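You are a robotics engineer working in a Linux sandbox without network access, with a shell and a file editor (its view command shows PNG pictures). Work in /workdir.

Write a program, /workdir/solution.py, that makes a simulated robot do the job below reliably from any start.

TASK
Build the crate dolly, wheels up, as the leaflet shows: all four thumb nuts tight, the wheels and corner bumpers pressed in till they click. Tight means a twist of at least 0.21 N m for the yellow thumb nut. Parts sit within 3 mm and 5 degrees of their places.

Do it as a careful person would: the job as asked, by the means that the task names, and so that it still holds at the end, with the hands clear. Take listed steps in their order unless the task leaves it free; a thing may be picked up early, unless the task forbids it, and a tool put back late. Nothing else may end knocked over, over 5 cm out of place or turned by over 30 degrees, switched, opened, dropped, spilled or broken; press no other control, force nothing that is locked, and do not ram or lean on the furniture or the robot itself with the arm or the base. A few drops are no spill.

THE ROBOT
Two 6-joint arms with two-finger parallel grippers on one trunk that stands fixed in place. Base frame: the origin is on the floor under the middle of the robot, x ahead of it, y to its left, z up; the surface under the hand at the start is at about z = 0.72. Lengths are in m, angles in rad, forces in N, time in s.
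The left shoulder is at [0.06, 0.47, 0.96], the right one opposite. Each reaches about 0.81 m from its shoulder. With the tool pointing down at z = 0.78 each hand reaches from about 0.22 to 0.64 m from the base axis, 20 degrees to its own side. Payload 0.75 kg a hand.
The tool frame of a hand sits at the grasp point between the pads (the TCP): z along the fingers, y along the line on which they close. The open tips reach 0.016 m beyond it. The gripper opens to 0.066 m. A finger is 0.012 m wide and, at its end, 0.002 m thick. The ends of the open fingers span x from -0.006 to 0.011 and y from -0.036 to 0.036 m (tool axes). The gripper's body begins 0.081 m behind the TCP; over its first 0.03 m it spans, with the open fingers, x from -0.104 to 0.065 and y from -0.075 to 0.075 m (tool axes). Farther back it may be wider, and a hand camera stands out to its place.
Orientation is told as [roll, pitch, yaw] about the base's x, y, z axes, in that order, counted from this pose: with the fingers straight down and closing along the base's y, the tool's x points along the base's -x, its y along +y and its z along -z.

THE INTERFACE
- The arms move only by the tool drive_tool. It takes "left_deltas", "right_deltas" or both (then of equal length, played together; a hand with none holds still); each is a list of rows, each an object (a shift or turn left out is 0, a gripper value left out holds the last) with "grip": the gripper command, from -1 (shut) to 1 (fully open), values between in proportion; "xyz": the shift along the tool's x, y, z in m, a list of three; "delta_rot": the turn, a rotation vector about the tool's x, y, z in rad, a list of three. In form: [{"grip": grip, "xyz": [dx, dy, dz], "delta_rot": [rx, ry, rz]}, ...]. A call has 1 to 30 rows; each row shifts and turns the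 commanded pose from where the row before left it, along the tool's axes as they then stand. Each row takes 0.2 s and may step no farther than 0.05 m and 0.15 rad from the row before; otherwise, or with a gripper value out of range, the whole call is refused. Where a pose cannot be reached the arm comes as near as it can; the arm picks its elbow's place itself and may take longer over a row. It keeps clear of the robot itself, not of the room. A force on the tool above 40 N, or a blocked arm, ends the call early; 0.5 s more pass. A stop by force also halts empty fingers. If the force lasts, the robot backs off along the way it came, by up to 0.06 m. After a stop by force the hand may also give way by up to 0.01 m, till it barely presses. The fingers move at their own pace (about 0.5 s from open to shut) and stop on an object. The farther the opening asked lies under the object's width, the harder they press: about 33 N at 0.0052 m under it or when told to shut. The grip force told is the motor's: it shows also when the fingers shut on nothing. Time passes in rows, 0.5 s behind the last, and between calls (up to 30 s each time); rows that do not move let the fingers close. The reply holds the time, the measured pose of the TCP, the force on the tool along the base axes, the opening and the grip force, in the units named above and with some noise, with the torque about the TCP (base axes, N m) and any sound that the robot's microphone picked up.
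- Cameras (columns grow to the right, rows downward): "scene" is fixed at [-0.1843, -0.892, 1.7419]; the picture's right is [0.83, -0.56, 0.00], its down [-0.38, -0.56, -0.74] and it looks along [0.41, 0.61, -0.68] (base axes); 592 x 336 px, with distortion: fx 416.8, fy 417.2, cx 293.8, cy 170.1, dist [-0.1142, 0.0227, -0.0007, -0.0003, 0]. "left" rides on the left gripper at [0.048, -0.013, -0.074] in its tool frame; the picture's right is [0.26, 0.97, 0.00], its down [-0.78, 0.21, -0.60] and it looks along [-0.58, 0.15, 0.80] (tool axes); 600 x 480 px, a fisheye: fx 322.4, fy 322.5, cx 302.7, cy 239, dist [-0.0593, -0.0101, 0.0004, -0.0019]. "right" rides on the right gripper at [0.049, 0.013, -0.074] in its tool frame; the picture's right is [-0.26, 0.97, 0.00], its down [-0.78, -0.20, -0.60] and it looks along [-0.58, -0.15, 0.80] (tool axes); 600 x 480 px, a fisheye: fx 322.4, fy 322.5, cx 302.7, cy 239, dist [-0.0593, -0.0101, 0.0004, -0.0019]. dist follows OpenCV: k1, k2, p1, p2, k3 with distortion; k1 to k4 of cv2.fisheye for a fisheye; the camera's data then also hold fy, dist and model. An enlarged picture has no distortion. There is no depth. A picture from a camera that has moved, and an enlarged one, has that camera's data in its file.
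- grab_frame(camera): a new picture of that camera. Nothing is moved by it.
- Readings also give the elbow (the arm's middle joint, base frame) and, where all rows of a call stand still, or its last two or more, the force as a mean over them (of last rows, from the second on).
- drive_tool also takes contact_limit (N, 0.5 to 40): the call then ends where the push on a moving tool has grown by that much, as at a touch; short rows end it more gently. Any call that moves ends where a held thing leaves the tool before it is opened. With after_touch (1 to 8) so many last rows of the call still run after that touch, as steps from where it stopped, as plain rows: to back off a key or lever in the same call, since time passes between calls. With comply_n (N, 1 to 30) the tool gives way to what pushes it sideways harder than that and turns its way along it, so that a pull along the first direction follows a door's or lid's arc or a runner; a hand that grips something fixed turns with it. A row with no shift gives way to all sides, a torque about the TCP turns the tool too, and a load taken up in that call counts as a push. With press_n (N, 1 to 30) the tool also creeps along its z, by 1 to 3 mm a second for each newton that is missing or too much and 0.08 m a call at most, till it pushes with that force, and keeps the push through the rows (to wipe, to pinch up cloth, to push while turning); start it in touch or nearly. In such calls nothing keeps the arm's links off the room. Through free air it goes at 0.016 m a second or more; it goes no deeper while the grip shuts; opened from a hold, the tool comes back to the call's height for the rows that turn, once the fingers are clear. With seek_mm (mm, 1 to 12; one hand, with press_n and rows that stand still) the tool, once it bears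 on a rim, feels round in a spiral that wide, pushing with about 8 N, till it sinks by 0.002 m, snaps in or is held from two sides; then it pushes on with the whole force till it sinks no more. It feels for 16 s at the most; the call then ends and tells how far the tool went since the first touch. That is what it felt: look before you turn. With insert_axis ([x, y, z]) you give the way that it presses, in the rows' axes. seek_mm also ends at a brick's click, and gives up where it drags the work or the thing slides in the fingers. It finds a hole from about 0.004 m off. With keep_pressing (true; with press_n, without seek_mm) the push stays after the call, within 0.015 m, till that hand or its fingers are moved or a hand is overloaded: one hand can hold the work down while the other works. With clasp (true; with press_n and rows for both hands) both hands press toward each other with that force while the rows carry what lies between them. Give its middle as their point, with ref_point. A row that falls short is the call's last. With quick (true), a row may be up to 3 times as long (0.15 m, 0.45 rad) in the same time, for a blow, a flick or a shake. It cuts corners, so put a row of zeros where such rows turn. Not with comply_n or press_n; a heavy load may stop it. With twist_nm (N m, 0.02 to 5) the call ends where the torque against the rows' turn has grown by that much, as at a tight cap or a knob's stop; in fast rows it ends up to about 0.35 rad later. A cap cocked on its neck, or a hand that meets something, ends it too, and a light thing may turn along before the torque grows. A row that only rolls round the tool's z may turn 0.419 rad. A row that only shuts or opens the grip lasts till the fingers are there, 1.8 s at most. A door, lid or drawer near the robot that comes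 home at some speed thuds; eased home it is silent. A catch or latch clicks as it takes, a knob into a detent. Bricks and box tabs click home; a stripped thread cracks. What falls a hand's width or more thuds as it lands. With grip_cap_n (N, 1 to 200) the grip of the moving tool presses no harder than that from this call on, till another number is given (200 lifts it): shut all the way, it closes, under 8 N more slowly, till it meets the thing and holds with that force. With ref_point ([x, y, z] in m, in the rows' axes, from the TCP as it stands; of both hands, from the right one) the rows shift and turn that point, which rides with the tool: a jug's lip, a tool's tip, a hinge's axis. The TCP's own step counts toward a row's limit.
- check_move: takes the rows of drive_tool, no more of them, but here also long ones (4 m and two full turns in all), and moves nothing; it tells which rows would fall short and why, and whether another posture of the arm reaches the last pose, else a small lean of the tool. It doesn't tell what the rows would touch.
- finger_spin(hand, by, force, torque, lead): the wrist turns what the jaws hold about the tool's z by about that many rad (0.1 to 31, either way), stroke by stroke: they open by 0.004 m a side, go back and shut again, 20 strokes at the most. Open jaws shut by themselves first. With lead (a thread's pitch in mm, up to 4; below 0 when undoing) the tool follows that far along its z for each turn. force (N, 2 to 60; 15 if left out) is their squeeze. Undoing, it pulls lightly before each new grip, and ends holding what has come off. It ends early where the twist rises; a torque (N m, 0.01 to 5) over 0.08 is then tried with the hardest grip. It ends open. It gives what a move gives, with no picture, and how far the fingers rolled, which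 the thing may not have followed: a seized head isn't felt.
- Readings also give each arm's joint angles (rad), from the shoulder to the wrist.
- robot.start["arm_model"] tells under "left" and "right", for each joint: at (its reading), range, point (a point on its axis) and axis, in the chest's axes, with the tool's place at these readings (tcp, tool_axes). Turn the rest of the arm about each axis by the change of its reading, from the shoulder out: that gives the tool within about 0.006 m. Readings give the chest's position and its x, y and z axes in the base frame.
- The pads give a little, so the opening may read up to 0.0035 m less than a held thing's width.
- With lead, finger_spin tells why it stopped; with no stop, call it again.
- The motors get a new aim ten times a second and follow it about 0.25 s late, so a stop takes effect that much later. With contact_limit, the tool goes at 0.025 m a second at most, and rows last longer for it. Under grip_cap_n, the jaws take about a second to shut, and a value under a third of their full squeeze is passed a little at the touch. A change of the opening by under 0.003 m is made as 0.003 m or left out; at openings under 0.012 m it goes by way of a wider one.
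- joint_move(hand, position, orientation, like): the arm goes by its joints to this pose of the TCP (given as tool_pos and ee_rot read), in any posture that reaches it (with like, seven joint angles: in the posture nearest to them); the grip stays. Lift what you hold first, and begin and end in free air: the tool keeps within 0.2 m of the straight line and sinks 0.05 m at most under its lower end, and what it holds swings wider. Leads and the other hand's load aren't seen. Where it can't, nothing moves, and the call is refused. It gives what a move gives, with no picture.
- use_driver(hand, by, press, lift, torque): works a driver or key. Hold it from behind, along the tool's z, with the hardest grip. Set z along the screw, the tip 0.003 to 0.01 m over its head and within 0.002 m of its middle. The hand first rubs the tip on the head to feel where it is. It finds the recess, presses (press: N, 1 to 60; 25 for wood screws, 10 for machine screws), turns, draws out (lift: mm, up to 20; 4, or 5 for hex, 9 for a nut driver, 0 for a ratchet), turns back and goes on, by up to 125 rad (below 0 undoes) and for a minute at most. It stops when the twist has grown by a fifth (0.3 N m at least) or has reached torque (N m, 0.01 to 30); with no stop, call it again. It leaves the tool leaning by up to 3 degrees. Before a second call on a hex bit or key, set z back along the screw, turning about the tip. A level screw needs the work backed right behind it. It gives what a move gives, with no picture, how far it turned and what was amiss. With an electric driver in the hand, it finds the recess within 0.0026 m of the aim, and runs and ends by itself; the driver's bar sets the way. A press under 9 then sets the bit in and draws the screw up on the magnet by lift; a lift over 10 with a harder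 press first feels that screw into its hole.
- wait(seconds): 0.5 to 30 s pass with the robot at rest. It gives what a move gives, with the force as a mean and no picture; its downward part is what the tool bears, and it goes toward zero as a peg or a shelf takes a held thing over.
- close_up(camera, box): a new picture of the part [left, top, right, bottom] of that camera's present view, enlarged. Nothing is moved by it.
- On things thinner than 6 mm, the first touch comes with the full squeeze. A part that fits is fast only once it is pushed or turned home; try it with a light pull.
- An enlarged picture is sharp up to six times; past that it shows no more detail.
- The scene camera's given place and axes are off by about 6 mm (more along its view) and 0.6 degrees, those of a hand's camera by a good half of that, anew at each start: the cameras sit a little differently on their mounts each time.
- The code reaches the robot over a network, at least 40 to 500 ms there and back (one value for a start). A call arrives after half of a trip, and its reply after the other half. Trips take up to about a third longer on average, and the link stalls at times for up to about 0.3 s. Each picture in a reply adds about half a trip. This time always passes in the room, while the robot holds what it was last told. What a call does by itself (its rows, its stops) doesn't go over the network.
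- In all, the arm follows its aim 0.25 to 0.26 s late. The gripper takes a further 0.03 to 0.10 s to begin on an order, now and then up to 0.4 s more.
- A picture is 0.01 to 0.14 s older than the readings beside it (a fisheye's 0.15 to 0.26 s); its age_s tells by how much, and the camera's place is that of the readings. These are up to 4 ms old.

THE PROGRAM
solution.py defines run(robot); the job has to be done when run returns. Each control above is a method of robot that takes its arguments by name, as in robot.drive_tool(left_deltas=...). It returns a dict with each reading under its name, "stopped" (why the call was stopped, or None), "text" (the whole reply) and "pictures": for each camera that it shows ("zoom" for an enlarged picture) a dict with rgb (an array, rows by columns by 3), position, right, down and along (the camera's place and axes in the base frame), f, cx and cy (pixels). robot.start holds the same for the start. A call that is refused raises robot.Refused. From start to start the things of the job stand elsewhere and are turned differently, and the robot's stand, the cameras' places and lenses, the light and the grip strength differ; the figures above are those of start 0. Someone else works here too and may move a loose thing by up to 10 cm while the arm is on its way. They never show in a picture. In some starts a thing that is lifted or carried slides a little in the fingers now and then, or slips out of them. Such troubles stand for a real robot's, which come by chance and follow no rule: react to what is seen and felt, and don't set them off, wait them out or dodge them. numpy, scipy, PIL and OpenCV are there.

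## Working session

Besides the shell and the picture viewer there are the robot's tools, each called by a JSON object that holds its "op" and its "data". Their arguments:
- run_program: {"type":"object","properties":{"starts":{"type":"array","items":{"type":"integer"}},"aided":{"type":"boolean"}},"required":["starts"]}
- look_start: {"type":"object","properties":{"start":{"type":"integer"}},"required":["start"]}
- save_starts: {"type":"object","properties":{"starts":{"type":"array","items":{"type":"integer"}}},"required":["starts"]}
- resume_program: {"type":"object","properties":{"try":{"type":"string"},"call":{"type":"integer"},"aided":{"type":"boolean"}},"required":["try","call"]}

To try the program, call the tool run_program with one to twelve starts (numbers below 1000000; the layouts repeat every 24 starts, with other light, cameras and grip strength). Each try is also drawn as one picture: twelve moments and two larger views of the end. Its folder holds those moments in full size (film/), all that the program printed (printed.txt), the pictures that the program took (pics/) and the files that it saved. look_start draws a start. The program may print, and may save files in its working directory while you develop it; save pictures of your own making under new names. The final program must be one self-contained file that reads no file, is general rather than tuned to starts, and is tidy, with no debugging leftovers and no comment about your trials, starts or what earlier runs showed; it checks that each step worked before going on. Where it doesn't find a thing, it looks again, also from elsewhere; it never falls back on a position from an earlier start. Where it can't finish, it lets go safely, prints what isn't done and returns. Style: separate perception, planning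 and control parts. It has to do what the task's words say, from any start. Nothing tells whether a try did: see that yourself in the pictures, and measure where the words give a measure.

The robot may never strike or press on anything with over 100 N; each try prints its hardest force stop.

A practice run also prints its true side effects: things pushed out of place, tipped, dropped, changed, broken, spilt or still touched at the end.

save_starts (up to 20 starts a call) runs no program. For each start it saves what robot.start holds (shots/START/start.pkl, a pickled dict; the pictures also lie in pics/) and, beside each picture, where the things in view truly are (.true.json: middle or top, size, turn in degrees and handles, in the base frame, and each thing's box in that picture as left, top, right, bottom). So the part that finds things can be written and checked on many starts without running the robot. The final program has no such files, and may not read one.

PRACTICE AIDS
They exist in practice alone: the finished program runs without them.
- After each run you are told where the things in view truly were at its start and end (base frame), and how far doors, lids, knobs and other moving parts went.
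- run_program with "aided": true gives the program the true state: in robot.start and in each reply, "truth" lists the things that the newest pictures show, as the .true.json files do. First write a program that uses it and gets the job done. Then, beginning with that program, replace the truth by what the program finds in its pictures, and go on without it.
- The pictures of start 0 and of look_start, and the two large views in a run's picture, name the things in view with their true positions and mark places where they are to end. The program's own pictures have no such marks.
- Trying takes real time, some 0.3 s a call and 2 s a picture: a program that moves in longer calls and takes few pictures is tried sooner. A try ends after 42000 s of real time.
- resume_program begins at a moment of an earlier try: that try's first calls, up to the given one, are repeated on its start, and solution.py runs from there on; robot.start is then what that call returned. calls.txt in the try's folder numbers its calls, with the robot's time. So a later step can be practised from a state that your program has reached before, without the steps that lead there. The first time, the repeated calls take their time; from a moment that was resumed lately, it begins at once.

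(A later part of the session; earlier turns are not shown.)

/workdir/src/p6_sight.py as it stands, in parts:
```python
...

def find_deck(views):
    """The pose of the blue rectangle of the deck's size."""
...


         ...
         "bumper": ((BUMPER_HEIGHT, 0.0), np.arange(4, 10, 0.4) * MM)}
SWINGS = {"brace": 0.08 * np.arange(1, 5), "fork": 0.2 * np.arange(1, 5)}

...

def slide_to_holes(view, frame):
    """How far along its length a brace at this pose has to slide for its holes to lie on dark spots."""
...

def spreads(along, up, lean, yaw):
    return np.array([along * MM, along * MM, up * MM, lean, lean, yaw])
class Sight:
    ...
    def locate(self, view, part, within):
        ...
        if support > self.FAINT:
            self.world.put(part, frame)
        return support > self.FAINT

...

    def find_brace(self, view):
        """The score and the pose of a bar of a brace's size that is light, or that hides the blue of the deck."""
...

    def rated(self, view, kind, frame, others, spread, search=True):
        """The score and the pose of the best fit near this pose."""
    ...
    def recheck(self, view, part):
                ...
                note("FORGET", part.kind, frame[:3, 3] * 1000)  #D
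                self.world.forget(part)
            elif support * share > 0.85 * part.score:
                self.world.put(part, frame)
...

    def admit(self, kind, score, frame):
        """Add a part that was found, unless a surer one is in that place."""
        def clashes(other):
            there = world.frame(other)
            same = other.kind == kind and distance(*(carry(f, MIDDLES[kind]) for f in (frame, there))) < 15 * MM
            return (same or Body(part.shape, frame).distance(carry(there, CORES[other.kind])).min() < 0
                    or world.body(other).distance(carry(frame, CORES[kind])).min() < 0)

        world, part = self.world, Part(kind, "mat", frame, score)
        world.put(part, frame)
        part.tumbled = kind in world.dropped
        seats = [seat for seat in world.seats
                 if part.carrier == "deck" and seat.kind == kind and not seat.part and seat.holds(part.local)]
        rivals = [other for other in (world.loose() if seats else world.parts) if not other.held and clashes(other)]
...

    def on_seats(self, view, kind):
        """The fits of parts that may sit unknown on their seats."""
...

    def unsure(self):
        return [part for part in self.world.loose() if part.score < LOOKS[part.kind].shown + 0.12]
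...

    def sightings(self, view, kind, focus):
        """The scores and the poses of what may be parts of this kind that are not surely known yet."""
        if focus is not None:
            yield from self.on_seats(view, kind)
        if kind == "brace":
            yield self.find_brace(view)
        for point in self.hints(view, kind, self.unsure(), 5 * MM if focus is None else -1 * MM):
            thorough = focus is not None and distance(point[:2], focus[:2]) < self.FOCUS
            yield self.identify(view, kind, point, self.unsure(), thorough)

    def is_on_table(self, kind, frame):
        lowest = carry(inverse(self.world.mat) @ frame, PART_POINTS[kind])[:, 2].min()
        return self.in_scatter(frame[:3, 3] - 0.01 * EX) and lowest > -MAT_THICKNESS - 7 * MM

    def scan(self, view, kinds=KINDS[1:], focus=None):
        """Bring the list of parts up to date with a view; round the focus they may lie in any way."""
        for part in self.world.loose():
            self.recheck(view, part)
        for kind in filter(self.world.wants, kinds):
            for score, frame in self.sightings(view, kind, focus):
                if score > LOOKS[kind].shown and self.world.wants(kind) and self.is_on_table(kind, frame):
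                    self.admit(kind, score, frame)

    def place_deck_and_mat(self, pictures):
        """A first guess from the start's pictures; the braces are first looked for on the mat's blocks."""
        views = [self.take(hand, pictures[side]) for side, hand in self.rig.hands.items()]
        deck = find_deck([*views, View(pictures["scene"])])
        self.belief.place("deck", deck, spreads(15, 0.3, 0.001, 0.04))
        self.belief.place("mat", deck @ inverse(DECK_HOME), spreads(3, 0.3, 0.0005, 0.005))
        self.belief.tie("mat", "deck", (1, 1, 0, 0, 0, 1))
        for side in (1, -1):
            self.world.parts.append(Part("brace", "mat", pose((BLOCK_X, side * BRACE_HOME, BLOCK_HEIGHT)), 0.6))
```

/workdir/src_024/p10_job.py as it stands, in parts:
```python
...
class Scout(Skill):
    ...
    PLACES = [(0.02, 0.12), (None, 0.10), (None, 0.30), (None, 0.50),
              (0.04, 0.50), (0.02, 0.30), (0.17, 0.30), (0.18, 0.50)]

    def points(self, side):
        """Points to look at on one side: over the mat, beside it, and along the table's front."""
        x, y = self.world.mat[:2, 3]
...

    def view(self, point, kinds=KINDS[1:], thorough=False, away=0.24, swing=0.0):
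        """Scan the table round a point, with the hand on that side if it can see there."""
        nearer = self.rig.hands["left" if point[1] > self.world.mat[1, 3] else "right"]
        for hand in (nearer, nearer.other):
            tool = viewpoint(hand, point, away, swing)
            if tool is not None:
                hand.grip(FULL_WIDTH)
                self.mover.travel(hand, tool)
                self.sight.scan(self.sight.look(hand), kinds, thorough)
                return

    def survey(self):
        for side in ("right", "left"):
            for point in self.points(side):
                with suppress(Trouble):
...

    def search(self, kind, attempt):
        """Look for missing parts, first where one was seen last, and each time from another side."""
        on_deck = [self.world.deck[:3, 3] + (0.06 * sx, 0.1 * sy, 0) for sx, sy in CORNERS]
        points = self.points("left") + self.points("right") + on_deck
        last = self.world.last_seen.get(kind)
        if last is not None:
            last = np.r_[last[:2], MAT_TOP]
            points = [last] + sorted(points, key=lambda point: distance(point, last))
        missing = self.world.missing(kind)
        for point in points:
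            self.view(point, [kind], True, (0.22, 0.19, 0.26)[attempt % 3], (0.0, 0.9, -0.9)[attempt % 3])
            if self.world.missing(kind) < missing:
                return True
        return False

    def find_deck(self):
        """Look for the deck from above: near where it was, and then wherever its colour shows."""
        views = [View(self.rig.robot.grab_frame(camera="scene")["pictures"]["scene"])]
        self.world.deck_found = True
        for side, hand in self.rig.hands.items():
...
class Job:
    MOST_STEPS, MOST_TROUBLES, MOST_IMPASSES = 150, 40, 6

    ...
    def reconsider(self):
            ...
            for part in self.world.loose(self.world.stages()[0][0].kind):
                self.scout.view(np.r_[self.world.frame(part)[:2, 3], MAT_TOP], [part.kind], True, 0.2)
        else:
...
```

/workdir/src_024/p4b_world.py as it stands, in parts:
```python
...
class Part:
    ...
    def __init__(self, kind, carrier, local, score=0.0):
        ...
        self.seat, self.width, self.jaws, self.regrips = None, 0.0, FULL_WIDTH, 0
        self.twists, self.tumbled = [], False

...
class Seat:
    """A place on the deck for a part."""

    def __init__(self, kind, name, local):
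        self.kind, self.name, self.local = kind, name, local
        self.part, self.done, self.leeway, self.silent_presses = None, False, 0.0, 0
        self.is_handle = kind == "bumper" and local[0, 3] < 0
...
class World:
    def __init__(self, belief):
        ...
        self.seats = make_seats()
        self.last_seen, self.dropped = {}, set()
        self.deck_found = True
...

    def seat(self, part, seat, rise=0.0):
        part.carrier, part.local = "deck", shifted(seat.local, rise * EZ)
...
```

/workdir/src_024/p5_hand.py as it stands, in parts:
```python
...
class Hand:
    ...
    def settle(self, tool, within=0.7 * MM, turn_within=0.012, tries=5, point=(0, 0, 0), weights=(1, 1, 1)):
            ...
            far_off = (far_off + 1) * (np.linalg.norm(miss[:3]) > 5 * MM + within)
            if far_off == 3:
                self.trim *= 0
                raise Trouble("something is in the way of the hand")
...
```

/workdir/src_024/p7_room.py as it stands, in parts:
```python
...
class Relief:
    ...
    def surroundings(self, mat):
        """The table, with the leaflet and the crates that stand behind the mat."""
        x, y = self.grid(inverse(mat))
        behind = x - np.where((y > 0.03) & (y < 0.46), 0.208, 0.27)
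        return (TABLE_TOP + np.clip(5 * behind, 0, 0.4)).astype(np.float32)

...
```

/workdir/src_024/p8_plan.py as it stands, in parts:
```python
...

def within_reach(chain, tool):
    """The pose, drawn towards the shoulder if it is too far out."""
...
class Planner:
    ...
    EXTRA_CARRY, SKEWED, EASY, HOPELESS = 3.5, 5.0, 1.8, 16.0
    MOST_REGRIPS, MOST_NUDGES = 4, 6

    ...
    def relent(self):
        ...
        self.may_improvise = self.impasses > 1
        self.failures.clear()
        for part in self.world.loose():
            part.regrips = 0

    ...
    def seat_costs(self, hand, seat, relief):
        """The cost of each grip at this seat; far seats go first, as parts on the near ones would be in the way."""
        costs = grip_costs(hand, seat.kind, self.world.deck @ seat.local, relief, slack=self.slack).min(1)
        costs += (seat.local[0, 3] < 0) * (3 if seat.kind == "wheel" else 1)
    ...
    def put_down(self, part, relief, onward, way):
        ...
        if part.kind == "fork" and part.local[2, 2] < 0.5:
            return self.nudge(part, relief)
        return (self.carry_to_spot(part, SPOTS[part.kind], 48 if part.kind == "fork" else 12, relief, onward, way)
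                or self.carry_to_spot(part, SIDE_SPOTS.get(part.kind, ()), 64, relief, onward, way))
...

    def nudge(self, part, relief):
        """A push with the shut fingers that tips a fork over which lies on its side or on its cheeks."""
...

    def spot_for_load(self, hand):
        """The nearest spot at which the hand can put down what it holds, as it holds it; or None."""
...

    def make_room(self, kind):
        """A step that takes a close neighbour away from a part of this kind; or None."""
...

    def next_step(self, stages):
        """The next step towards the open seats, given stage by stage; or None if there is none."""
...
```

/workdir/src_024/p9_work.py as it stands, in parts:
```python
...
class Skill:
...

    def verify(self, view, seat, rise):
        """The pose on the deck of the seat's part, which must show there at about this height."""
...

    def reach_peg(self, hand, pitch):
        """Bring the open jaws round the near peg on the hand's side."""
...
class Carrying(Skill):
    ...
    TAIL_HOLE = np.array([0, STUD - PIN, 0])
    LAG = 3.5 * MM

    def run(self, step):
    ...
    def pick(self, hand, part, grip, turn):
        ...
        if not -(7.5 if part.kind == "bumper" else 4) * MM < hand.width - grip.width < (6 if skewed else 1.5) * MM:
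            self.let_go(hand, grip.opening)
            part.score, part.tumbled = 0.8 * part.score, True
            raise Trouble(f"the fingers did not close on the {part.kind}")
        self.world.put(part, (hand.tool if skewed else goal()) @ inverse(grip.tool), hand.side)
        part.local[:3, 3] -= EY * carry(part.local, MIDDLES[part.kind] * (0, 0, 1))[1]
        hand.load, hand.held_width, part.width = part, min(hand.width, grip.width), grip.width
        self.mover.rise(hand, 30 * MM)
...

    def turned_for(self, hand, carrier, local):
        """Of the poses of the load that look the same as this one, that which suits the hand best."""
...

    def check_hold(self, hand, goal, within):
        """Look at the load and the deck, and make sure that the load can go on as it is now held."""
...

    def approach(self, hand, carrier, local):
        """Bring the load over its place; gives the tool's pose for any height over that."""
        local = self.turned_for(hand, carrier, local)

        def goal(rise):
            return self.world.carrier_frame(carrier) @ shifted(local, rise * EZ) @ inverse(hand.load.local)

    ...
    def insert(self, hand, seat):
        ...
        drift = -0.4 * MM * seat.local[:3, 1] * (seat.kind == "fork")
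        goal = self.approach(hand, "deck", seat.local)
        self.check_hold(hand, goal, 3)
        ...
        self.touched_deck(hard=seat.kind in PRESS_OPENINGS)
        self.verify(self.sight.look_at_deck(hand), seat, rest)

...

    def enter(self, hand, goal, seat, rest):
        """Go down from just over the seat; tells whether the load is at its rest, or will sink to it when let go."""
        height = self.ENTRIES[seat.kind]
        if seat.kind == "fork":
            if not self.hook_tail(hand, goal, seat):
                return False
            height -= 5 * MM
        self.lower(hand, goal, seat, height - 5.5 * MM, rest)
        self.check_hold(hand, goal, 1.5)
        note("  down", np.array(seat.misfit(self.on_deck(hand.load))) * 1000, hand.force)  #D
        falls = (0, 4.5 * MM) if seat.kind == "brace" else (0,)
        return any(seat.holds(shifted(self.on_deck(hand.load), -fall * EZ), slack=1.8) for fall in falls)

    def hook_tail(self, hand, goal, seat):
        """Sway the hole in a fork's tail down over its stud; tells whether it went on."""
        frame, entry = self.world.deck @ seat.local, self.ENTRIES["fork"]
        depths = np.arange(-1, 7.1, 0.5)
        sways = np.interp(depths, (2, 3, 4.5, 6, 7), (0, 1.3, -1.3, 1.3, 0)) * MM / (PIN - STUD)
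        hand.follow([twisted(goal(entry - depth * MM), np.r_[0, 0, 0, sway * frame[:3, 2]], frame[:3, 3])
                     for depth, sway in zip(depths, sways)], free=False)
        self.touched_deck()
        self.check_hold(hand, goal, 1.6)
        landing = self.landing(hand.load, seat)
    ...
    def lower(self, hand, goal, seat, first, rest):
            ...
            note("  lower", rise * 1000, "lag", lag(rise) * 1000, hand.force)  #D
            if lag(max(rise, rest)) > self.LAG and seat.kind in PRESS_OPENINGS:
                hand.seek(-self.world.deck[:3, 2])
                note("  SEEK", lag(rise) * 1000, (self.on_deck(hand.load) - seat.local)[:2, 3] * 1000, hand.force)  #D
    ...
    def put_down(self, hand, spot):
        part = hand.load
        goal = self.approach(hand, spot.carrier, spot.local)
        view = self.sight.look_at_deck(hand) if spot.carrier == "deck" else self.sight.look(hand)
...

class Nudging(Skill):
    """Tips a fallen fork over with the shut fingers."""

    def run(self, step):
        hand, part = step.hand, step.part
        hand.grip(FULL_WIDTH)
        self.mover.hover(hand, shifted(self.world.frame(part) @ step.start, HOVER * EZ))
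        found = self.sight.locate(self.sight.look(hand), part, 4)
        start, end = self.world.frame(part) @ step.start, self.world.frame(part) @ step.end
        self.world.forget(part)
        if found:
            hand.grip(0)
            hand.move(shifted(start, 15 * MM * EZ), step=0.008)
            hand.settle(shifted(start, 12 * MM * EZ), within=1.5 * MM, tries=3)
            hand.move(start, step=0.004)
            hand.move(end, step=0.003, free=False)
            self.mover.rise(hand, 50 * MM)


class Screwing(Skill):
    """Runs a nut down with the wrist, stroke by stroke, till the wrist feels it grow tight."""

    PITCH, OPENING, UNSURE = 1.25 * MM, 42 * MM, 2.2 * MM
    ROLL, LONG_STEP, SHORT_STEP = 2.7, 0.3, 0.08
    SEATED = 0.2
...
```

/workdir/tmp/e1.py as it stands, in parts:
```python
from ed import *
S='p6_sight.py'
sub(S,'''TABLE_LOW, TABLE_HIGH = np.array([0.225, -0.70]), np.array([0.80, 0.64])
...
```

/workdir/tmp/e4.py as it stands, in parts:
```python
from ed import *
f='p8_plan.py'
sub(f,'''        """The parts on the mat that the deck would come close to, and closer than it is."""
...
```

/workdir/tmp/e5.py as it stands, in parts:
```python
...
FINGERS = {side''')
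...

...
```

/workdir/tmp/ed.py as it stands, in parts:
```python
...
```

```bash
cd /workdir/tmp; cat > e2.py <<'E'
from ed import *
S='p6_sight.py'
between(S,'    def unsure(self):','    def place_deck_and_mat','''    def sightings(self, view, kind, focus):
        """The places, the scores and the poses of what may be loose parts of this kind that are not surely known."""
        world = self.world
        if kind == "brace":
            score, frame = self.find_brace(view)
            yield frame[:3, 3], score, frame
            return
        for point in self.patches(view, kind):
            unsure = [part for part in world.loose() if part.score < LOOKS[part.kind].shown + 0.12]
            known = [world.body(part, 5 * MM if focus is None or part.kind == kind else -1 * MM)
                     for part in world.parts if part not in unsure]
            if kind == "bumper":
                known.append(Body(SHAPES["fixtures"], world.mat, 8 * MM))
            if distance(point, view.eye) < self.RANGE and view.sees(point[None], known)[0]:
                thorough = focus is not None and (kind != "fork" or distance(point[:2], focus[:2]) < self.FOCUS)
                yield (point, *self.identify(view, kind, point, unsure, thorough))

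    def is_on_table(self, kind, frame):
        lowest = carry(inverse(self.world.mat) @ frame, PART_POINTS[kind])[:, 2].min()
        return self.in_scatter(frame[:3, 3] - 0.01 * EX) and lowest > -MAT_THICKNESS - 7 * MM

    def scan(self, view, kinds=KINDS[1:], focus=None):
        """Bring the list of parts up to date with a view; gives the places that are worth a closer look.

        With a focus, the point that is looked at, the parts may lie in any way and on their seats.
        """
        doubtful = []
        for part in self.world.loose():
            self.recheck(view, part)
        for kind in filter(self.world.wants, kinds):
            if focus is not None:
                self.scan_seats(view, kind)
            for point, score, frame in self.sightings(view, kind, focus):
                if score > LOOKS[kind].shown and self.world.wants(kind) and self.is_on_table(kind, frame):
                    self.admit(kind, score, frame)
                elif score >= HINTED.get(kind, -1):
                    doubtful.append(point)
        return doubtful

''')
between(S,'    def on_seats(self, view, kind):','    def sightings','''    def scan_seats(self, view, kind):
        """Admit the parts that sit unknown on their seats."""
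        for seat in self.world.seats:
            frame = self.world.deck @ seat.local
            if seat.kind == kind and not seat.part and distance(frame[:3, 3], view.eye) < 0.8 * self.RANGE:
                score, frame = best_of(self.rated(view, kind, shifted(frame, rise * EZ), self.world.bodies(),
                                                  spreads(1, 2, 0.015, 0.015)) for rise in {0.0, UNFASTENED[kind]})
                if score > LOOKS[kind].shown:
                    self.admit(kind, score, frame)

''')
sub(S,'''SWINGS = {''','''HINTED = {"brace": 0.2, "bumper": 0.42}
SWINGS = {''')
between(S,'def slide_to_holes','def spreads','''def dark_holes(view, frame, slides=np.zeros(1)):
    """For a brace that is slid so far along its length: how much darker than their rims its four holes are."""
    middles = (slides[:, None] + (-PIN, -STUD, STUD, PIN)).reshape(-1, 1, 1) * EY + BRACE_THICKNESS * EZ
    inner, outer = (view.sample(view.tone, view.project(carry(frame, middles + circle(radius, 0, 8)))).mean(2)
                    for radius in (2 * MM, 7.5 * MM))
    return (np.clip(outer.min(1) - inner.mean(1), 0, 0.6) * view.sees(carry(frame, middles[:, 0]))).reshape(-1, 4)


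def slide_to_holes(view, frame):
    """How far along its length a brace at this pose has to slide for its holes to lie on dark spots."""
    slides = np.arange(-70, 71) * MM
    return slides[np.argmax(dark_holes(view, frame, slides).sum(1) - 0.25 * ramp(np.abs(slides), 0, 10 * MM))]


''')
between(S,'    def find_brace(self, view):','    def rated','''    def bars(self, view):
        """The poses of bars of a brace's size that are light, or that hide the blue of the deck."""
        grid, seen, contrast = self.from_above(view, "brace", self.world.bodies(5 * MM, without=("deck",)))
        hides_deck = (0.6 - view.sample(view.colour("blue"), view.project(grid))) * seen * self.world.over_deck(grid)
        for votes, count in ((np.clip(contrast, -0.5, 0.5), 3), (hides_deck, 1)):
            for _ in range(count):
                bars = sorted(rectangles(votes, grid, BRACE_HALF, 0.012, range(0, 180, 3)), key=lambda bar: -bar[0])
                yield from (shifted(frame, -4 * MM * EZ) for _, frame in bars[:2])
                votes = votes * (np.abs(carry(inverse(bars[0][1]), grid)[..., 0]) > BRACE_HALF[0])

    def find_brace(self, view):
        """The score and the pose of the bar that is most like a brace; only its holes make that sure."""
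        def fitted(frame):
            spread = np.kron(np.eye(2), frame[:3, :3]) * (6 * MM, 20 * MM, 6 * MM, 0.05, 0.2, 0.03)
            return self.rated(view, "brace", frame, self.world.bodies(), spread)

        fits = [fitted(frame) for frame in self.bars(view)]
        slides = [(frame, slide_to_holes(view, frame)) for _, frame in fits]
        fits += [fitted(frame @ pose(slide * EY)) for frame, slide in slides if abs(slide) > 5 * MM]
        return best_of((score * (0.3, 0.7, 1, 1, 1)[(dark_holes(view, frame) > 0.08).sum()], frame)
                       for score, frame in fits)

''')
E
python3 e2.py; cat > t_a.py <<'E'
from off import *
np.set_printoptions(precision=2,suppress=True,linewidth=220)
ims=[]
for n,job,v in views('024_start88',85,87):
    t=time.time(); s,f=job.sight.find_brace(v); print(n,s,f[:3,3]*1000,tilt(f),dark_holes(v,f),time.time()-t)
for n,job,v in views('024_start93',136,144):
    p=carry(job.world.mat,np.array([.02,.34,0.]))
    t=time.time()
    for pt,s,f in job.sight.sightings(v,'fork',p):
        print(n,pt,s,f is not None and (f[:3,3],tilt(f)),time.time()-t)
        if f is not None and distance(pt[:2],p[:2])<.06: ims.append(over(v,'fork',f))
montage(ims[:6],'a.png',3,640)
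E
python3 t_a.py
```

```text
85 0.710217346904166 [ 362.85 -152.1   726.58] 12.811446914782252 [[0.  0.  0.6 0.6]] 2.0428507328033447
87 0.9221564674158341 [ 357.65 -149.45  736.44] 0.21804299916174444 [[0.  0.6 0.6 0.6]] 1.8664803504943848
136 [0.49 0.3  0.74] 0.45264136879586864 (array([0.48, 0.31, 0.73]), 16.280267150849735) 1.7302980422973633
138 [0.49 0.32 0.74] 0.49045514097296167 (array([0.48, 0.31, 0.73]), 16.189513221076663) 1.7501046657562256
138 [0.59 0.23 0.74] 0.4783780436447979 (array([0.55, 0.23, 0.73]), 0.24449571778317886) 2.050321578979492
140 [0.5  0.32 0.74] 0.279697683464922 (array([0.48, 0.31, 0.73]), 15.788099776642223) 1.826979160308838
142 [0.55 0.21 0.74] 0.42905122865795736 (array([0.55, 0.23, 0.73]), 0.39610563393748993) 0.2866053581237793
142 [0.55 0.33 0.74] 0.12305808834548072 (array([0.52, 0.39, 0.73]), 0.4548750169960589) 1.9050397872924805
144 [0.48 0.3  0.74] 0.3951452985966465 (array([0.48, 0.31, 0.73]), 15.741669246525133) 1.8107671737670898
```

View /workdir/tmp/a.png

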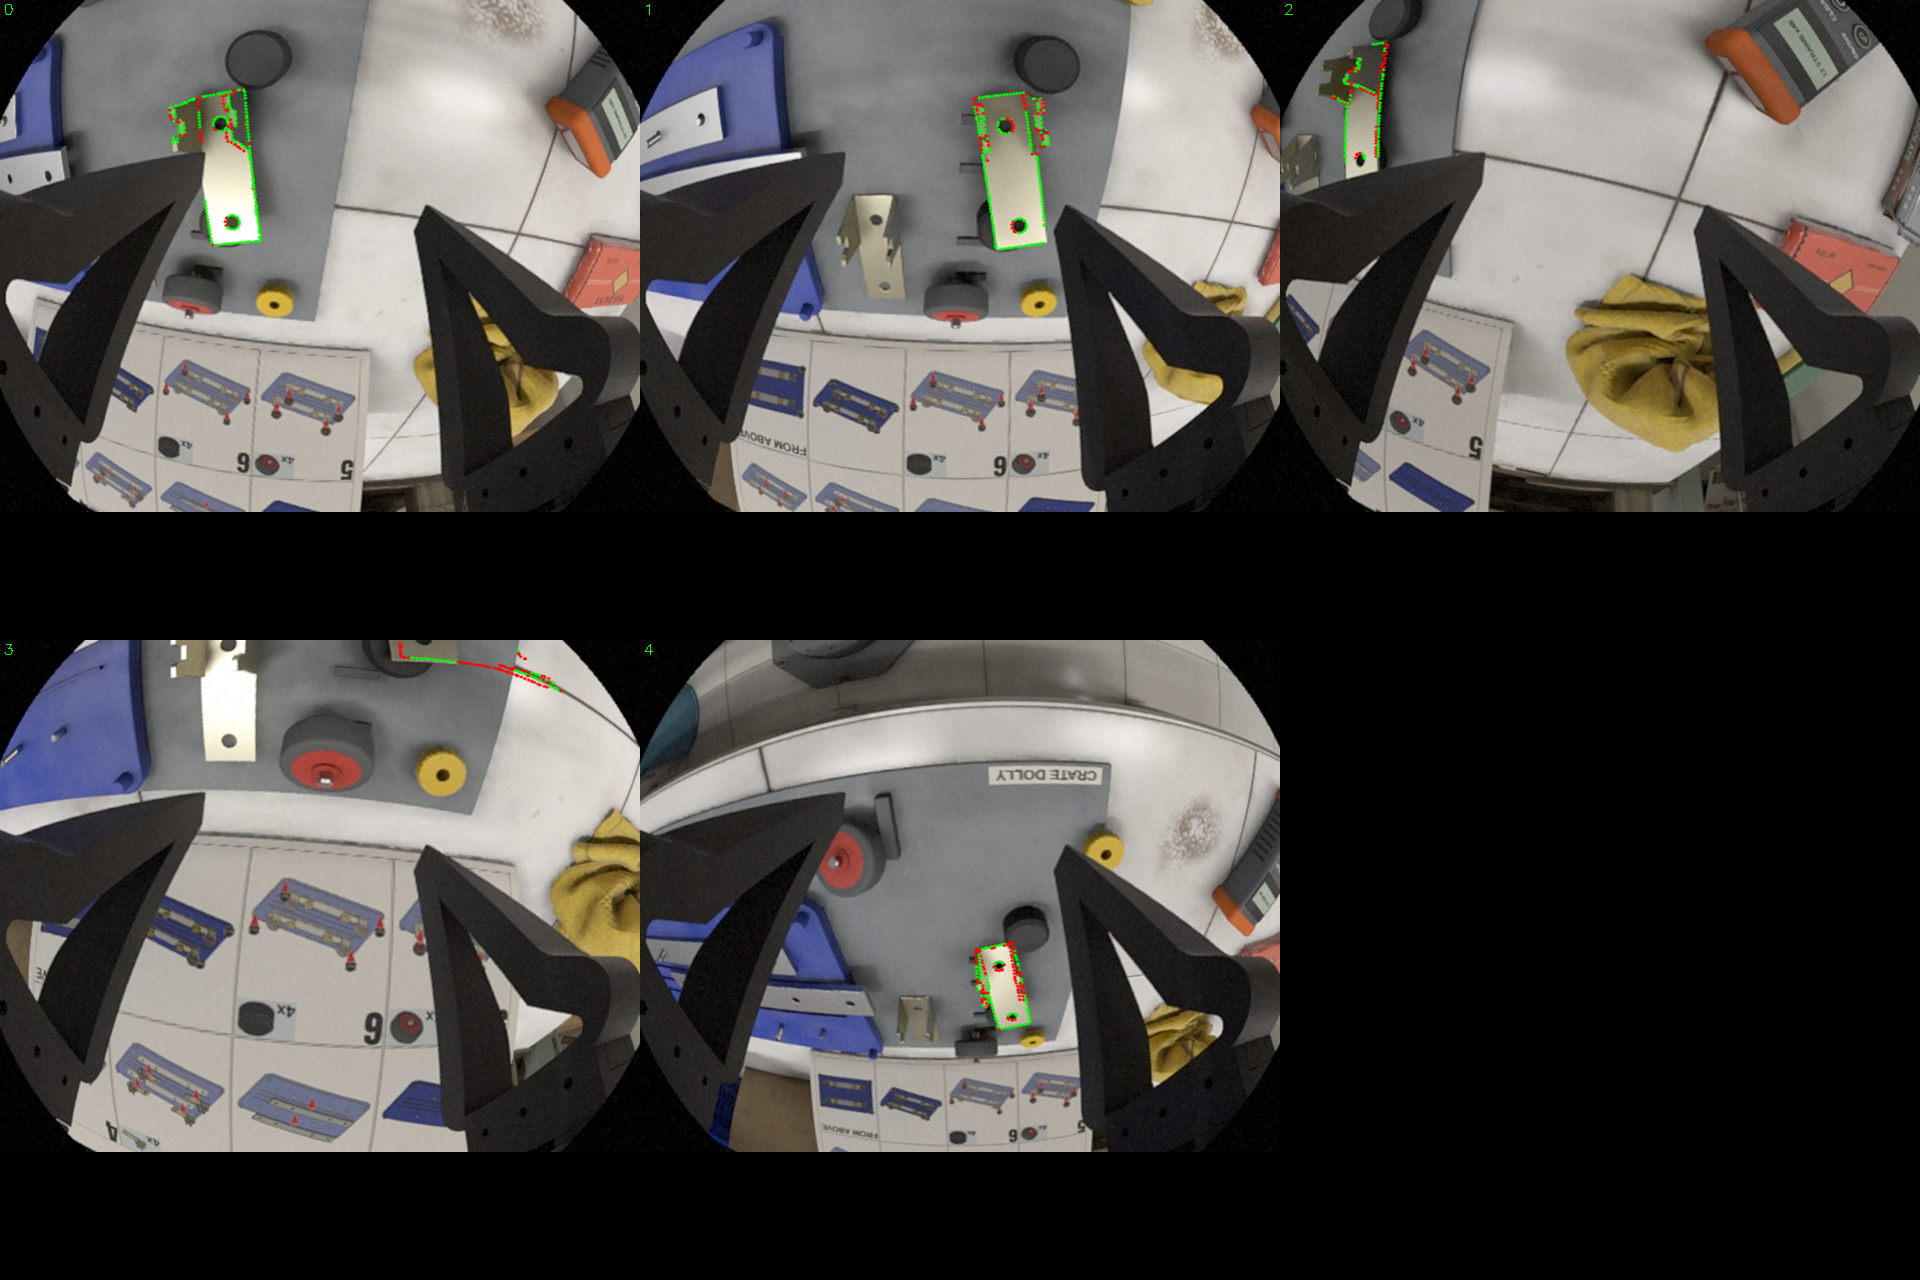

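```bash
cd /workdir/tmp; cat > e3.py <<'E'
from ed import *
S,W,P,K,J,H,R='p6_sight.py','p4b_world.py','p8_plan.py','p9_work.py','p10_job.py','p5_hand.py','p7_room.py'
# --- world: parts that were not where they seemed
sub(W,'self.twists, self.tumbled = [], False','self.twists, self.tumbled, self.absences = [], False, 0')
sub(W,'self.last_seen, self.dropped = {}, set()','self.last_seen, self.dropped, self.absent = {}, set(), []')
sub(W,'''    def seat(self, part, seat, rise=0.0):''','''    def miss(self, part):
        """Forget a part that the hand did not find in its place."""
        self.forget(part)
        part.absences += 1
        self.absent.append(part)

    def is_at(self, part, kind, frame):
        middles = carry(frame, MIDDLES[kind]), carry(self.frame(part), MIDDLES[kind])
        return part.kind == kind and distance(*middles) < 15 * MM

    def seat(self, part, seat, rise=0.0):''')
between(S,'    def admit(self, kind, score, frame):','        world.put(part, frame)\n        part.tumbled','''    def admit(self, kind, score, frame):
        """Add a part that was found, unless a surer one is in that place, or the hand has twice found none there."""
        def clashes(other):
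            return (world.is_at(other, kind, frame) or world.body(other).distance(carry(frame, CORES[kind])).min() < 0
                    or Body(part.shape, frame).distance(carry(world.frame(other), CORES[other.kind])).min() < 0)

        world = self.world
        part = next((old for old in world.absent if old not in world.parts and world.is_at(old, kind, frame)),
                    Part(kind, "mat", frame))
        if part.absences >= 2:
            return
        part.score = score
''')
# --- relief: the carton
sub(R,'''        """The table, with the leaflet and the crates that stand behind the mat."""
        x, y = self.grid(inverse(mat))
        behind = x - np.where((y > 0.03) & (y < 0.46), 0.208, 0.27)
        return (TABLE_TOP + np.clip(5 * behind, 0, 0.4)).astype(np.float32)''','''        """The table, with the leaflet and the crates that stand behind the mat and the carton to its right."""
        x, y = self.grid(inverse(mat))
        behind, beside = x - np.where((y > 0.03) & (y < 0.46), 0.208, 0.27), np.minimum(x + 0.09, -0.72 - y)
        return (TABLE_TOP + np.clip(5 * np.maximum(behind, beside), 0, 0.4)).astype(np.float32)''')
# --- settle
sub(H,'''            if far_off == 3:
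''','''            if far_off == 5 or far_off >= 3 and self.force @ unit(miss[:3]) < -7:
''')
# --- planner
sub(P,'''def within_reach(chain, tool):''','''def place_costs(hand, kind, world, place, relief, grips=None, slack=0.0):
    """The grip costs at a seat or a spot; over a corner of the deck the camera sees most from the inner side."""
    costs = grip_costs(hand, kind, world.carrier_frame(place.carrier) @ place.local, relief, grips, slack)
    if kind == "bumper" and isinstance(place, Seat):
        costs += 0.8 * (1 + SYMMETRIES[kind][:, :2, 0] @ unit(np.sign(place.local[:2, 3])))
    return costs


def within_reach(chain, tool):''')
sub(W,'''    """A place on the deck for a part."""

''','''    """A place on the deck for a part."""

    carrier = "deck"

''')
sub(P,'costs = grip_costs(hand, seat.kind, self.world.deck @ seat.local, relief, slack=self.slack).min(1)','costs = place_costs(hand, seat.kind, self.world, seat, relief, slack=self.slack).min(1)')
between(P,'    def nudge(self, part, relief):','    def spot_for_load','''    def nudge(self, part, relief, pushes):
        """The best of these pushes with the shut fingers, each given by its cost, its point and its way."""
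        steps, crowded = [], Relief(self.world)
        for cost, point, way in pushes if self.nudges < self.MOST_NUDGES else ():
            tips = point + np.outer((-9 * MM, 22 * MM), unit(way * (1, 1, 0)))
            tools = np.array([[tool_pose(yaw, pitch, end) for end in tips]
                              for yaw in range(0, 360, 20) for pitch in range(0, 41, 10)])
            for hand in self.hands.values():
                costs = pose_costs(hand, part.kind, tools, finger_points(0), relief).sum(1)
                costs += 5 * (crowded.gaps(tools[:, 0], finger_points(0), Relief.TIGHT) < 0)
                start, end = inverse(self.world.frame(part)) @ tools[costs.argmin()]
                steps.append(Nudge(2 * self.EXTRA_CARRY + cost + costs.min(), hand, part, start, end))
        return cheapest(steps)

    def tip_over(self, fork, relief):
        """A push that tips a fork over which lies on its side or on its cheeks."""
        frame = self.world.frame(fork)
        if abs(frame[2, 0]) > 0.7:
            pushes = [((math.copysign(9.3, frame[2, 0]), -32, 3), -frame[:3, 2])]
        else:
            pushes = [((16.3 * side, -10, 7), -side * frame[:3, 0]) for side in (1, -1)]
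        return self.nudge(fork, relief, [(0, carry(frame, millimetres(point)), way) for point, way in pushes])

    def shove(self, part):
        """A push on the top of a part that takes it towards more room on the mat."""
        relief, points = Relief(self.world, [part]), carry(self.world.frame(part), PART_POINTS[part.kind])
        level = points[:, 2].max() - min(0.45 * np.ptp(points[:, 2]), 14 * MM)
        top, pushes = points[points[:, 2] > level], []
        middle = np.r_[top[:, :2].mean(0), level]
        for way in circle(1, 0, 12):
            moved = points + 22 * MM * way
            cost = -relief.gaps(np.eye(4), moved, Relief.ROOMY) / (3 * MM) + 5 * (1 - self.world.over_mat(moved).mean())
            pushes.append((cost, middle + ((top - middle) @ way).min() * way, way))
        return self.nudge(part, relief, pushes)

''')
sub(P,'            return self.nudge(part, relief)\n','            return self.tip_over(part, relief)\n')
sub(P,'MOST_REGRIPS, MOST_NUDGES = 4, 6','MOST_REGRIPS, MOST_NUDGES = 4, 14')
between(P,'    def make_room(self, kind):','    def next_step','''    def is_stuck(self, part):
        relief = Relief(self.world, [part])
        return all(self.pick_costs(hand, part, relief).min() == np.inf for hand in self.hands.values())

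    def make_room(self, part):
        """A step that takes a close neighbour away from this part; or None."""
        points = carry(self.world.frame(part), PART_POINTS[part.kind])
        return cheapest(self.put_away(other, (self.station,) * 2) for other in self.world.loose()
                        if other is not part and self.world.body(other).distance(points).min() < 25 * MM)

    def improvise(self, stages):
        """Once for each impasse, and each time in another way: change something, so that a step may open up."""
        def serves(station):
            return any(unease(self.hands, seat, self.world.mat, station) < self.EASY for seat in stages[0])

        if not self.may_improvise:
            return None
        self.may_improvise = False
        needed, stuck = self.world.loose(stages[0][0].kind), list(filter(self.is_stuck, self.world.loose()))
        parts = [part for part in needed if part in stuck] or stuck or needed
        remedies = [lambda: cheapest(map(self.make_room, parts)), lambda: cheapest(map(self.shove, parts)),
                    lambda: self.move_deck(stages, serves)]
        return next(filter(None, (remedies[(self.impasses + 1 + k) % 3]() for k in range(3))), None)

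''')
sub(P,'''        self.failures.clear()
''','''        self.failures.clear()
        self.world.absent.clear()
''')
# --- work
between(K,'    def verify(self, view, seat, rise):','    def reach_peg','''    def verify(self, hand, seat, rise):
        """The pose on the deck of the seat's part, which must show there at about this height."""
        try:
            view = self.sight.look_at_deck(hand)
            frame, support = self.sight.refit(view, seat.part, spreads(1, 2, 0.015, 0.015),
                                              self.world.deck @ shifted(seat.local, rise * EZ))
            local = inverse(self.world.deck) @ frame
            note("  verify", seat.kind, seat.name, np.array(seat.misfit(local)) * 1000)  #D
            if support < Sight.GONE or not seat.holds(local):
                raise Trouble(f"the {seat} is not on its seat")
        except Trouble:
            self.world.lose(seat.part)
            raise
        return local

''')
s=open('/workdir/src/'+K).read(); print(s.count('self.verify(self.sight.look_at_deck(hand), '))
open('/workdir/src/'+K,'w').write(s.replace('self.verify(self.sight.look_at_deck(hand), ','self.verify(hand, '))
sub(K,'''                self.world.forget(part)
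                raise Trouble(f"the {part.kind} is no longer there")''','''                self.world.miss(part)
                raise Trouble(f"the {part.kind} is no longer there")''')
sub(K,'''            self.let_go(hand, grip.opening)
            part.score, part.tumbled = 0.8 * part.score, True
''','''            part.score, part.tumbled = 0.8 * part.score, True
            if hand.width < 1 * MM or part.score < 0.5 * LOOKS[part.kind].shown:
                self.world.miss(part)
            self.let_go(hand, grip.opening)
''')
between(K,'    def turned_for(self, hand, carrier, local):','    def check_hold','''    def turned_for(self, hand, place):
        """Of the poses of the load that look the same at this seat or spot, that which suits the hand best."""
        part = hand.load
        costs = place_costs(hand, part.kind, self.world, place, Relief(self.world),
                            [Grip(inverse(part.local), part.width)], slack=4 * MM)[0]
        if costs.min() == np.inf:
            raise Trouble(f"the {part.kind} cannot be put there as it is held")
        return place.local @ SYMMETRIES[part.kind][costs.argmin()]

''')
sub(K,'''    def approach(self, hand, carrier, local):
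        """Bring the load over its place; gives the tool's pose for any height over that."""
        local = self.turned_for(hand, carrier, local)
''','''    def approach(self, hand, place):
        """Bring the load over a seat or a spot; gives the tool's pose for any height over that."""
        local = self.turned_for(hand, place)
''')
sub(K,'return self.world.carrier_frame(carrier) @ shifted(local','return self.world.carrier_frame(place.carrier) @ shifted(local')
sub(K,'self.approach(hand, "deck", seat.local)','self.approach(hand, seat)')
sub(K,'self.approach(hand, spot.carrier, spot.local)','self.approach(hand, spot)')
between(K,'    def enter(self, hand, goal, seat, rest):','    def hook_tail','''    def enter(self, hand, goal, seat, rest):
        """Go down from just over the seat; tells whether the load is at its rest, or will sink to it when let go."""
        def is_down():
            local = self.on_deck(hand.load)
            return (seat.kind in PRESS_OPENINGS and self.rig.clicked
                    or any(seat.holds(shifted(local, -fall * EZ), 1.8) for fall in (0, self.FALLS.get(seat.kind, 0))))

        height = self.ENTRIES[seat.kind]
        if seat.kind == "fork":
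            if not self.hook_tail(hand, goal, seat):
                return False
            height -= 5 * MM
        self.lower(hand, goal, seat, height - 5.5 * MM, rest)
        try:
            self.check_hold(hand, goal, 1.5)
        except Trouble:
            if not is_down():
                raise
        note("  down", np.array(seat.misfit(self.on_deck(hand.load))) * 1000, hand.force)  #D
        return is_down()

''')
sub(K,'''    LAG = 3.5 * MM
''','''    FALLS = {"brace": 4.5 * MM, "bumper": 3 * MM}
    LAG = 3.5 * MM
''')
sub(K,'''            if lag(max(rise, rest)) > self.LAG and seat.kind in PRESS_OPENINGS:
''','''            if seat.kind in PRESS_OPENINGS and lag(max(rise, self.FALLS.get(seat.kind, 0))) > self.LAG:
''')
between(K,'class Nudging(Skill):','class Screwing','''class Nudging(Skill):
    """Pushes a part that cannot be gripped as it lies, with the shut fingers."""

    def run(self, step):
        hand, part = step.hand, step.part
        try:
            hand.grip(FULL_WIDTH)
            self.mover.hover(hand, shifted(self.world.frame(part) @ step.start, HOVER * EZ))
            if self.sight.locate(self.sight.look(hand), part, 4):
                self.push(hand, self.world.frame(part) @ step.start, self.world.frame(part) @ step.end)
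        finally:
            self.world.miss(part)

    def push(self, hand, start, end):
        hand.grip(0)
        hand.move(shifted(start, 15 * MM * EZ), step=0.008)
        hand.settle(shifted(start, 12 * MM * EZ), within=1.5 * MM, tries=3)
        hand.move(start, step=0.004)
        hand.move(end, step=0.003, free=False)
        self.touched_deck(hard=True)
        self.mover.rise(hand, 50 * MM)


''')
# --- job
between(J,'    def view(self, point','    def survey','''    def view(self, point, kinds=KINDS[1:], thorough=False, away=0.24, swing=0.0):
        """Scan the table round a point with a hand that can see there; gives the places worth a closer look."""
        point = np.r_[point[:2], max(MAT_TOP, self.world.ground(point))]
        nearer = self.rig.hands["left" if point[1] > self.world.mat[1, 3] else "right"]
        for hand in (nearer, nearer.other):
            tool = viewpoint(hand, point, away, swing)
            if tool is not None:
                hand.grip(FULL_WIDTH)
                lack = 14 * MM - Relief(self.world).gaps(tool, hand_points(hand), Relief.WIDE)
                self.mover.travel(hand, within_reach(hand.chain, shifted(tool, max(lack, 0) * EZ)))
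                return self.sight.scan(self.sight.look(hand), kinds, point if thorough else None)
        return []

''')
between(J,'    def search(self, kind, attempt):','    def find_deck','''    def search(self, kind, attempt):
        """Look for a missing part, outwards from where one was seen last, and at each attempt from another side."""
        on_deck = [self.world.deck[:3, 3] + (0.06 * sx, 0.1 * sy, 0) for sx, sy in CORNERS]
        points = self.points("left") + self.points("right") + on_deck
        if kind in self.world.last_seen:
            points.insert(0, self.world.last_seen[kind])
        missing, seen = self.world.missing(kind), []
        while points and self.world.missing(kind) >= missing:
            seen.append(points.pop(0))
            with suppress(Trouble):
                for hint in self.view(seen[-1], [kind], True, *self.STANCES[attempt % len(self.STANCES)]):
                    planned = np.array(seen + points)[:, :2]
                    if len(planned) < self.MOST_LOOKS and np.linalg.norm(planned - hint[:2], axis=1).min() > 0.04:
                        note("  hint", hint * 1000)  #D
                        points.append(hint)
            points.sort(key=lambda point: distance(point[:2], seen[0][:2]) + 0.7 * distance(point[:2], seen[-1][:2]))
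        return self.world.missing(kind) < missing

''')
sub(J,'''(0.17, 0.30), (0.18, 0.50)]
''','''(0.17, 0.30), (0.18, 0.50)]
    STANCES = [(0.22, 0.0), (0.19, 0.9), (0.26, -0.9), (0.2, 2.2)]
    MOST_LOOKS = 40
''')
sub(J,'self.scout.view(np.r_[self.world.frame(part)[:2, 3], MAT_TOP], [part.kind], True, 0.2)','self.scout.view(self.world.frame(part)[:3, 3], [part.kind], True, 0.2)')
sub(J,'MOST_STEPS, MOST_TROUBLES, MOST_IMPASSES = 150, 40, 6','MOST_STEPS, MOST_TROUBLES, MOST_IMPASSES = 200, 40, 7')
E
python3 e3.py; grep -n "def circle" -A4 ../src/*.py; grep -n "^PART_POINTS\|^MIDDLES\|^CORES" -A3 ../src/p1b_kit.py; cat t_fake.py
```

```text
3
../src/p1_shape.py:108:def circle(radius, height, count=48):
../src/p1_shape.py-109-    angles = np.arange(count) * 2 * math.pi / count
../src/p1_shape.py-110-    return np.c_[radius * np.cos(angles), radius * np.sin(angles), np.full(count, height)]
../src/p1_shape.py-111-
../src/p1_shape.py-112-
187:MIDDLES = {kind: (shape.edges[:, :3].min(0) + shape.edges[:, :3].max(0)) / 2 for kind, shape in SHAPES.items()}
188:PART_POINTS = {kind: sparse(shape.edges[:, :3], 5 * MM) for kind, shape in SHAPES.items()}
189:CORES = {"brace": millimetres([(0, y, 4) for y in range(-140, 141, 20)]),
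190-         "fork": millimetres([(0, y, 1.5) for y in range(-65, 11, 15)] + [(x, 0, 17) for x in (-15, 15)]),
191-         "nut": millimetres([(0, 0, 11), *circle(9, 11, 6)]),
192-         "wheel": millimetres([(0, 0, 0), *circle(17, 0, 8)]),
"""smoke test of the control code with an ideal arm and no pictures"""
import sys; sys.path.insert(0,'/workdir/src')
import t_plan, devlog
from t_plan import *
from p10_job import *
import p10_job
class Refused(Exception): pass
class Robot:
    Refused=Refused
    def __init__(s,start):
        s.start=start; s.cmd={k:read_pose(start,k) for k in SIDES}; s.w={k:.066 for k in SIDES}; s._n=0; s._time=0; s.heard=None; s.spun={}; s.tw=0
    def reply(s):
        r=dict(s.start,stopped=None,text='',heard=s.heard,time=s._time); s.heard=None; s._n+=1
        for k in SIDES:
            h=s.job.rig.hands[k]; T=h.chain.forward(h.chain.solve(s.cmd[k])-h.lead(h.goal)) if s.moved.get(k) else h.chain.forward(h.q)
            r[k+'_tool_pos']=T[:3,3]; r[k+'_ee_rot']=Rotation.from_matrix(T[:3,:3]@DOWN).as_euler('xyz'); r[k+'_width']=s.w[k]; r[k+'_finger_force']=33.
            r[k+'_torque']=-s.tw*T[:3,2]; r[k+'_contact_force']=[0,0,0]
        return r
    def joint_move(s,hand,position,orientation,like):
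        s.cmd[hand]=pose(position,Rotation.from_euler('xyz',orientation).as_matrix()@DOWN); s.moved={hand:1}; return s.reply()
    def drive_tool(s,quick=False,**kw):
        s.moved={}; st=s.step
        for k in SIDES:
            rows=kw.get(k+'_deltas')
            if not rows: continue
            assert 1<=len(rows)<=30; s.moved[k]=1
            for row in rows:
                x,r=np.array(row.get('xyz',[0,0,0.])),np.array(row.get('delta_rot',[0,0,0.]))
                assert np.linalg.norm(x)<=.05 and np.linalg.norm(r)<=(.45 if quick else .15),row
                s.cmd[k]=s.cmd[k]@pose(x,turn(r))
                if isinstance(st,Fasten) and st.seat.kind=='nut' and s.w[k]<.03 and k==st.hand.side:
                    s.spun[st.seat]=s.spun.get(st.seat,0)+r[2]; s.tw=max(0,s.spun[st.seat]-37.7)*.75
                if 'grip' in row:
                    assert -1<=row['grip']<=1; s.w[k]=(row['grip']+1)/2*.066; s.tw=0
                    if row['grip']==-1: s.w[k]=st.grip.width-.001 if isinstance(st,Carry) else .011 if isinstance(st,Shift) or k!=st.hand.side else .0285 if st.seat.kind=='nut' else 0
        s._time+=.2*len(rows or kw.get('left_deltas'))+.8
        if sys._getframe(4).f_locals.get('force',0).__class__ is int and sys._getframe(4).f_locals.get('force',0)>20: s.heard='snap'
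        return s.reply()
def go(lay):
    rig,w=setup(lay); R=Robot(rig.robot.start); job=Job(R); R.job=job; R.step=None
    job.rig.belief.frames.update(rig.belief.frames); job.world.parts=w.parts
    for n in('mat','deck'): job.rig.belief.loosen(n,spreads(1,1,.001,.001))
    S=job.sight; S.look=S.look_at_deck=lambda hand:(setattr(R,'_n',R._n+1),setattr(R,'_time',R._time+.5)); S.locate=lambda v,p,w:(w==3 and job.world.put(p,job.world.carrier_frame(R.step.spot.carrier)@R.step.spot.local),True)[1]; S.locate_load=lambda *a:True
    def refit(view,part,spread,frame=None):
        if part.kind=='nut': frame=job.world.deck@shifted(part.seat.local,max(0,7.5-R.spun.get(part.seat,0)/6.283*1.25)*MM*EZ)
        return frame,.6
    S.refit=refit; job.find_missing=lambda:False
    old=job.skill_for
    def sf(step): R.step=step; return old(step)
    job.skill_for=sf; p10_job.checkpoint=lambda j:None
    devlog.S.f=open('fake.txt','w'); devlog.S.robot=R
    for h in job.rig.hands.values(): h.restart()
    job.build(); job.finish(); print(lay,'calls',R._n,'time %.0f'%R._time,'troubles',job.troubles)
for a in sys.argv[1:]: go(int(a))
```

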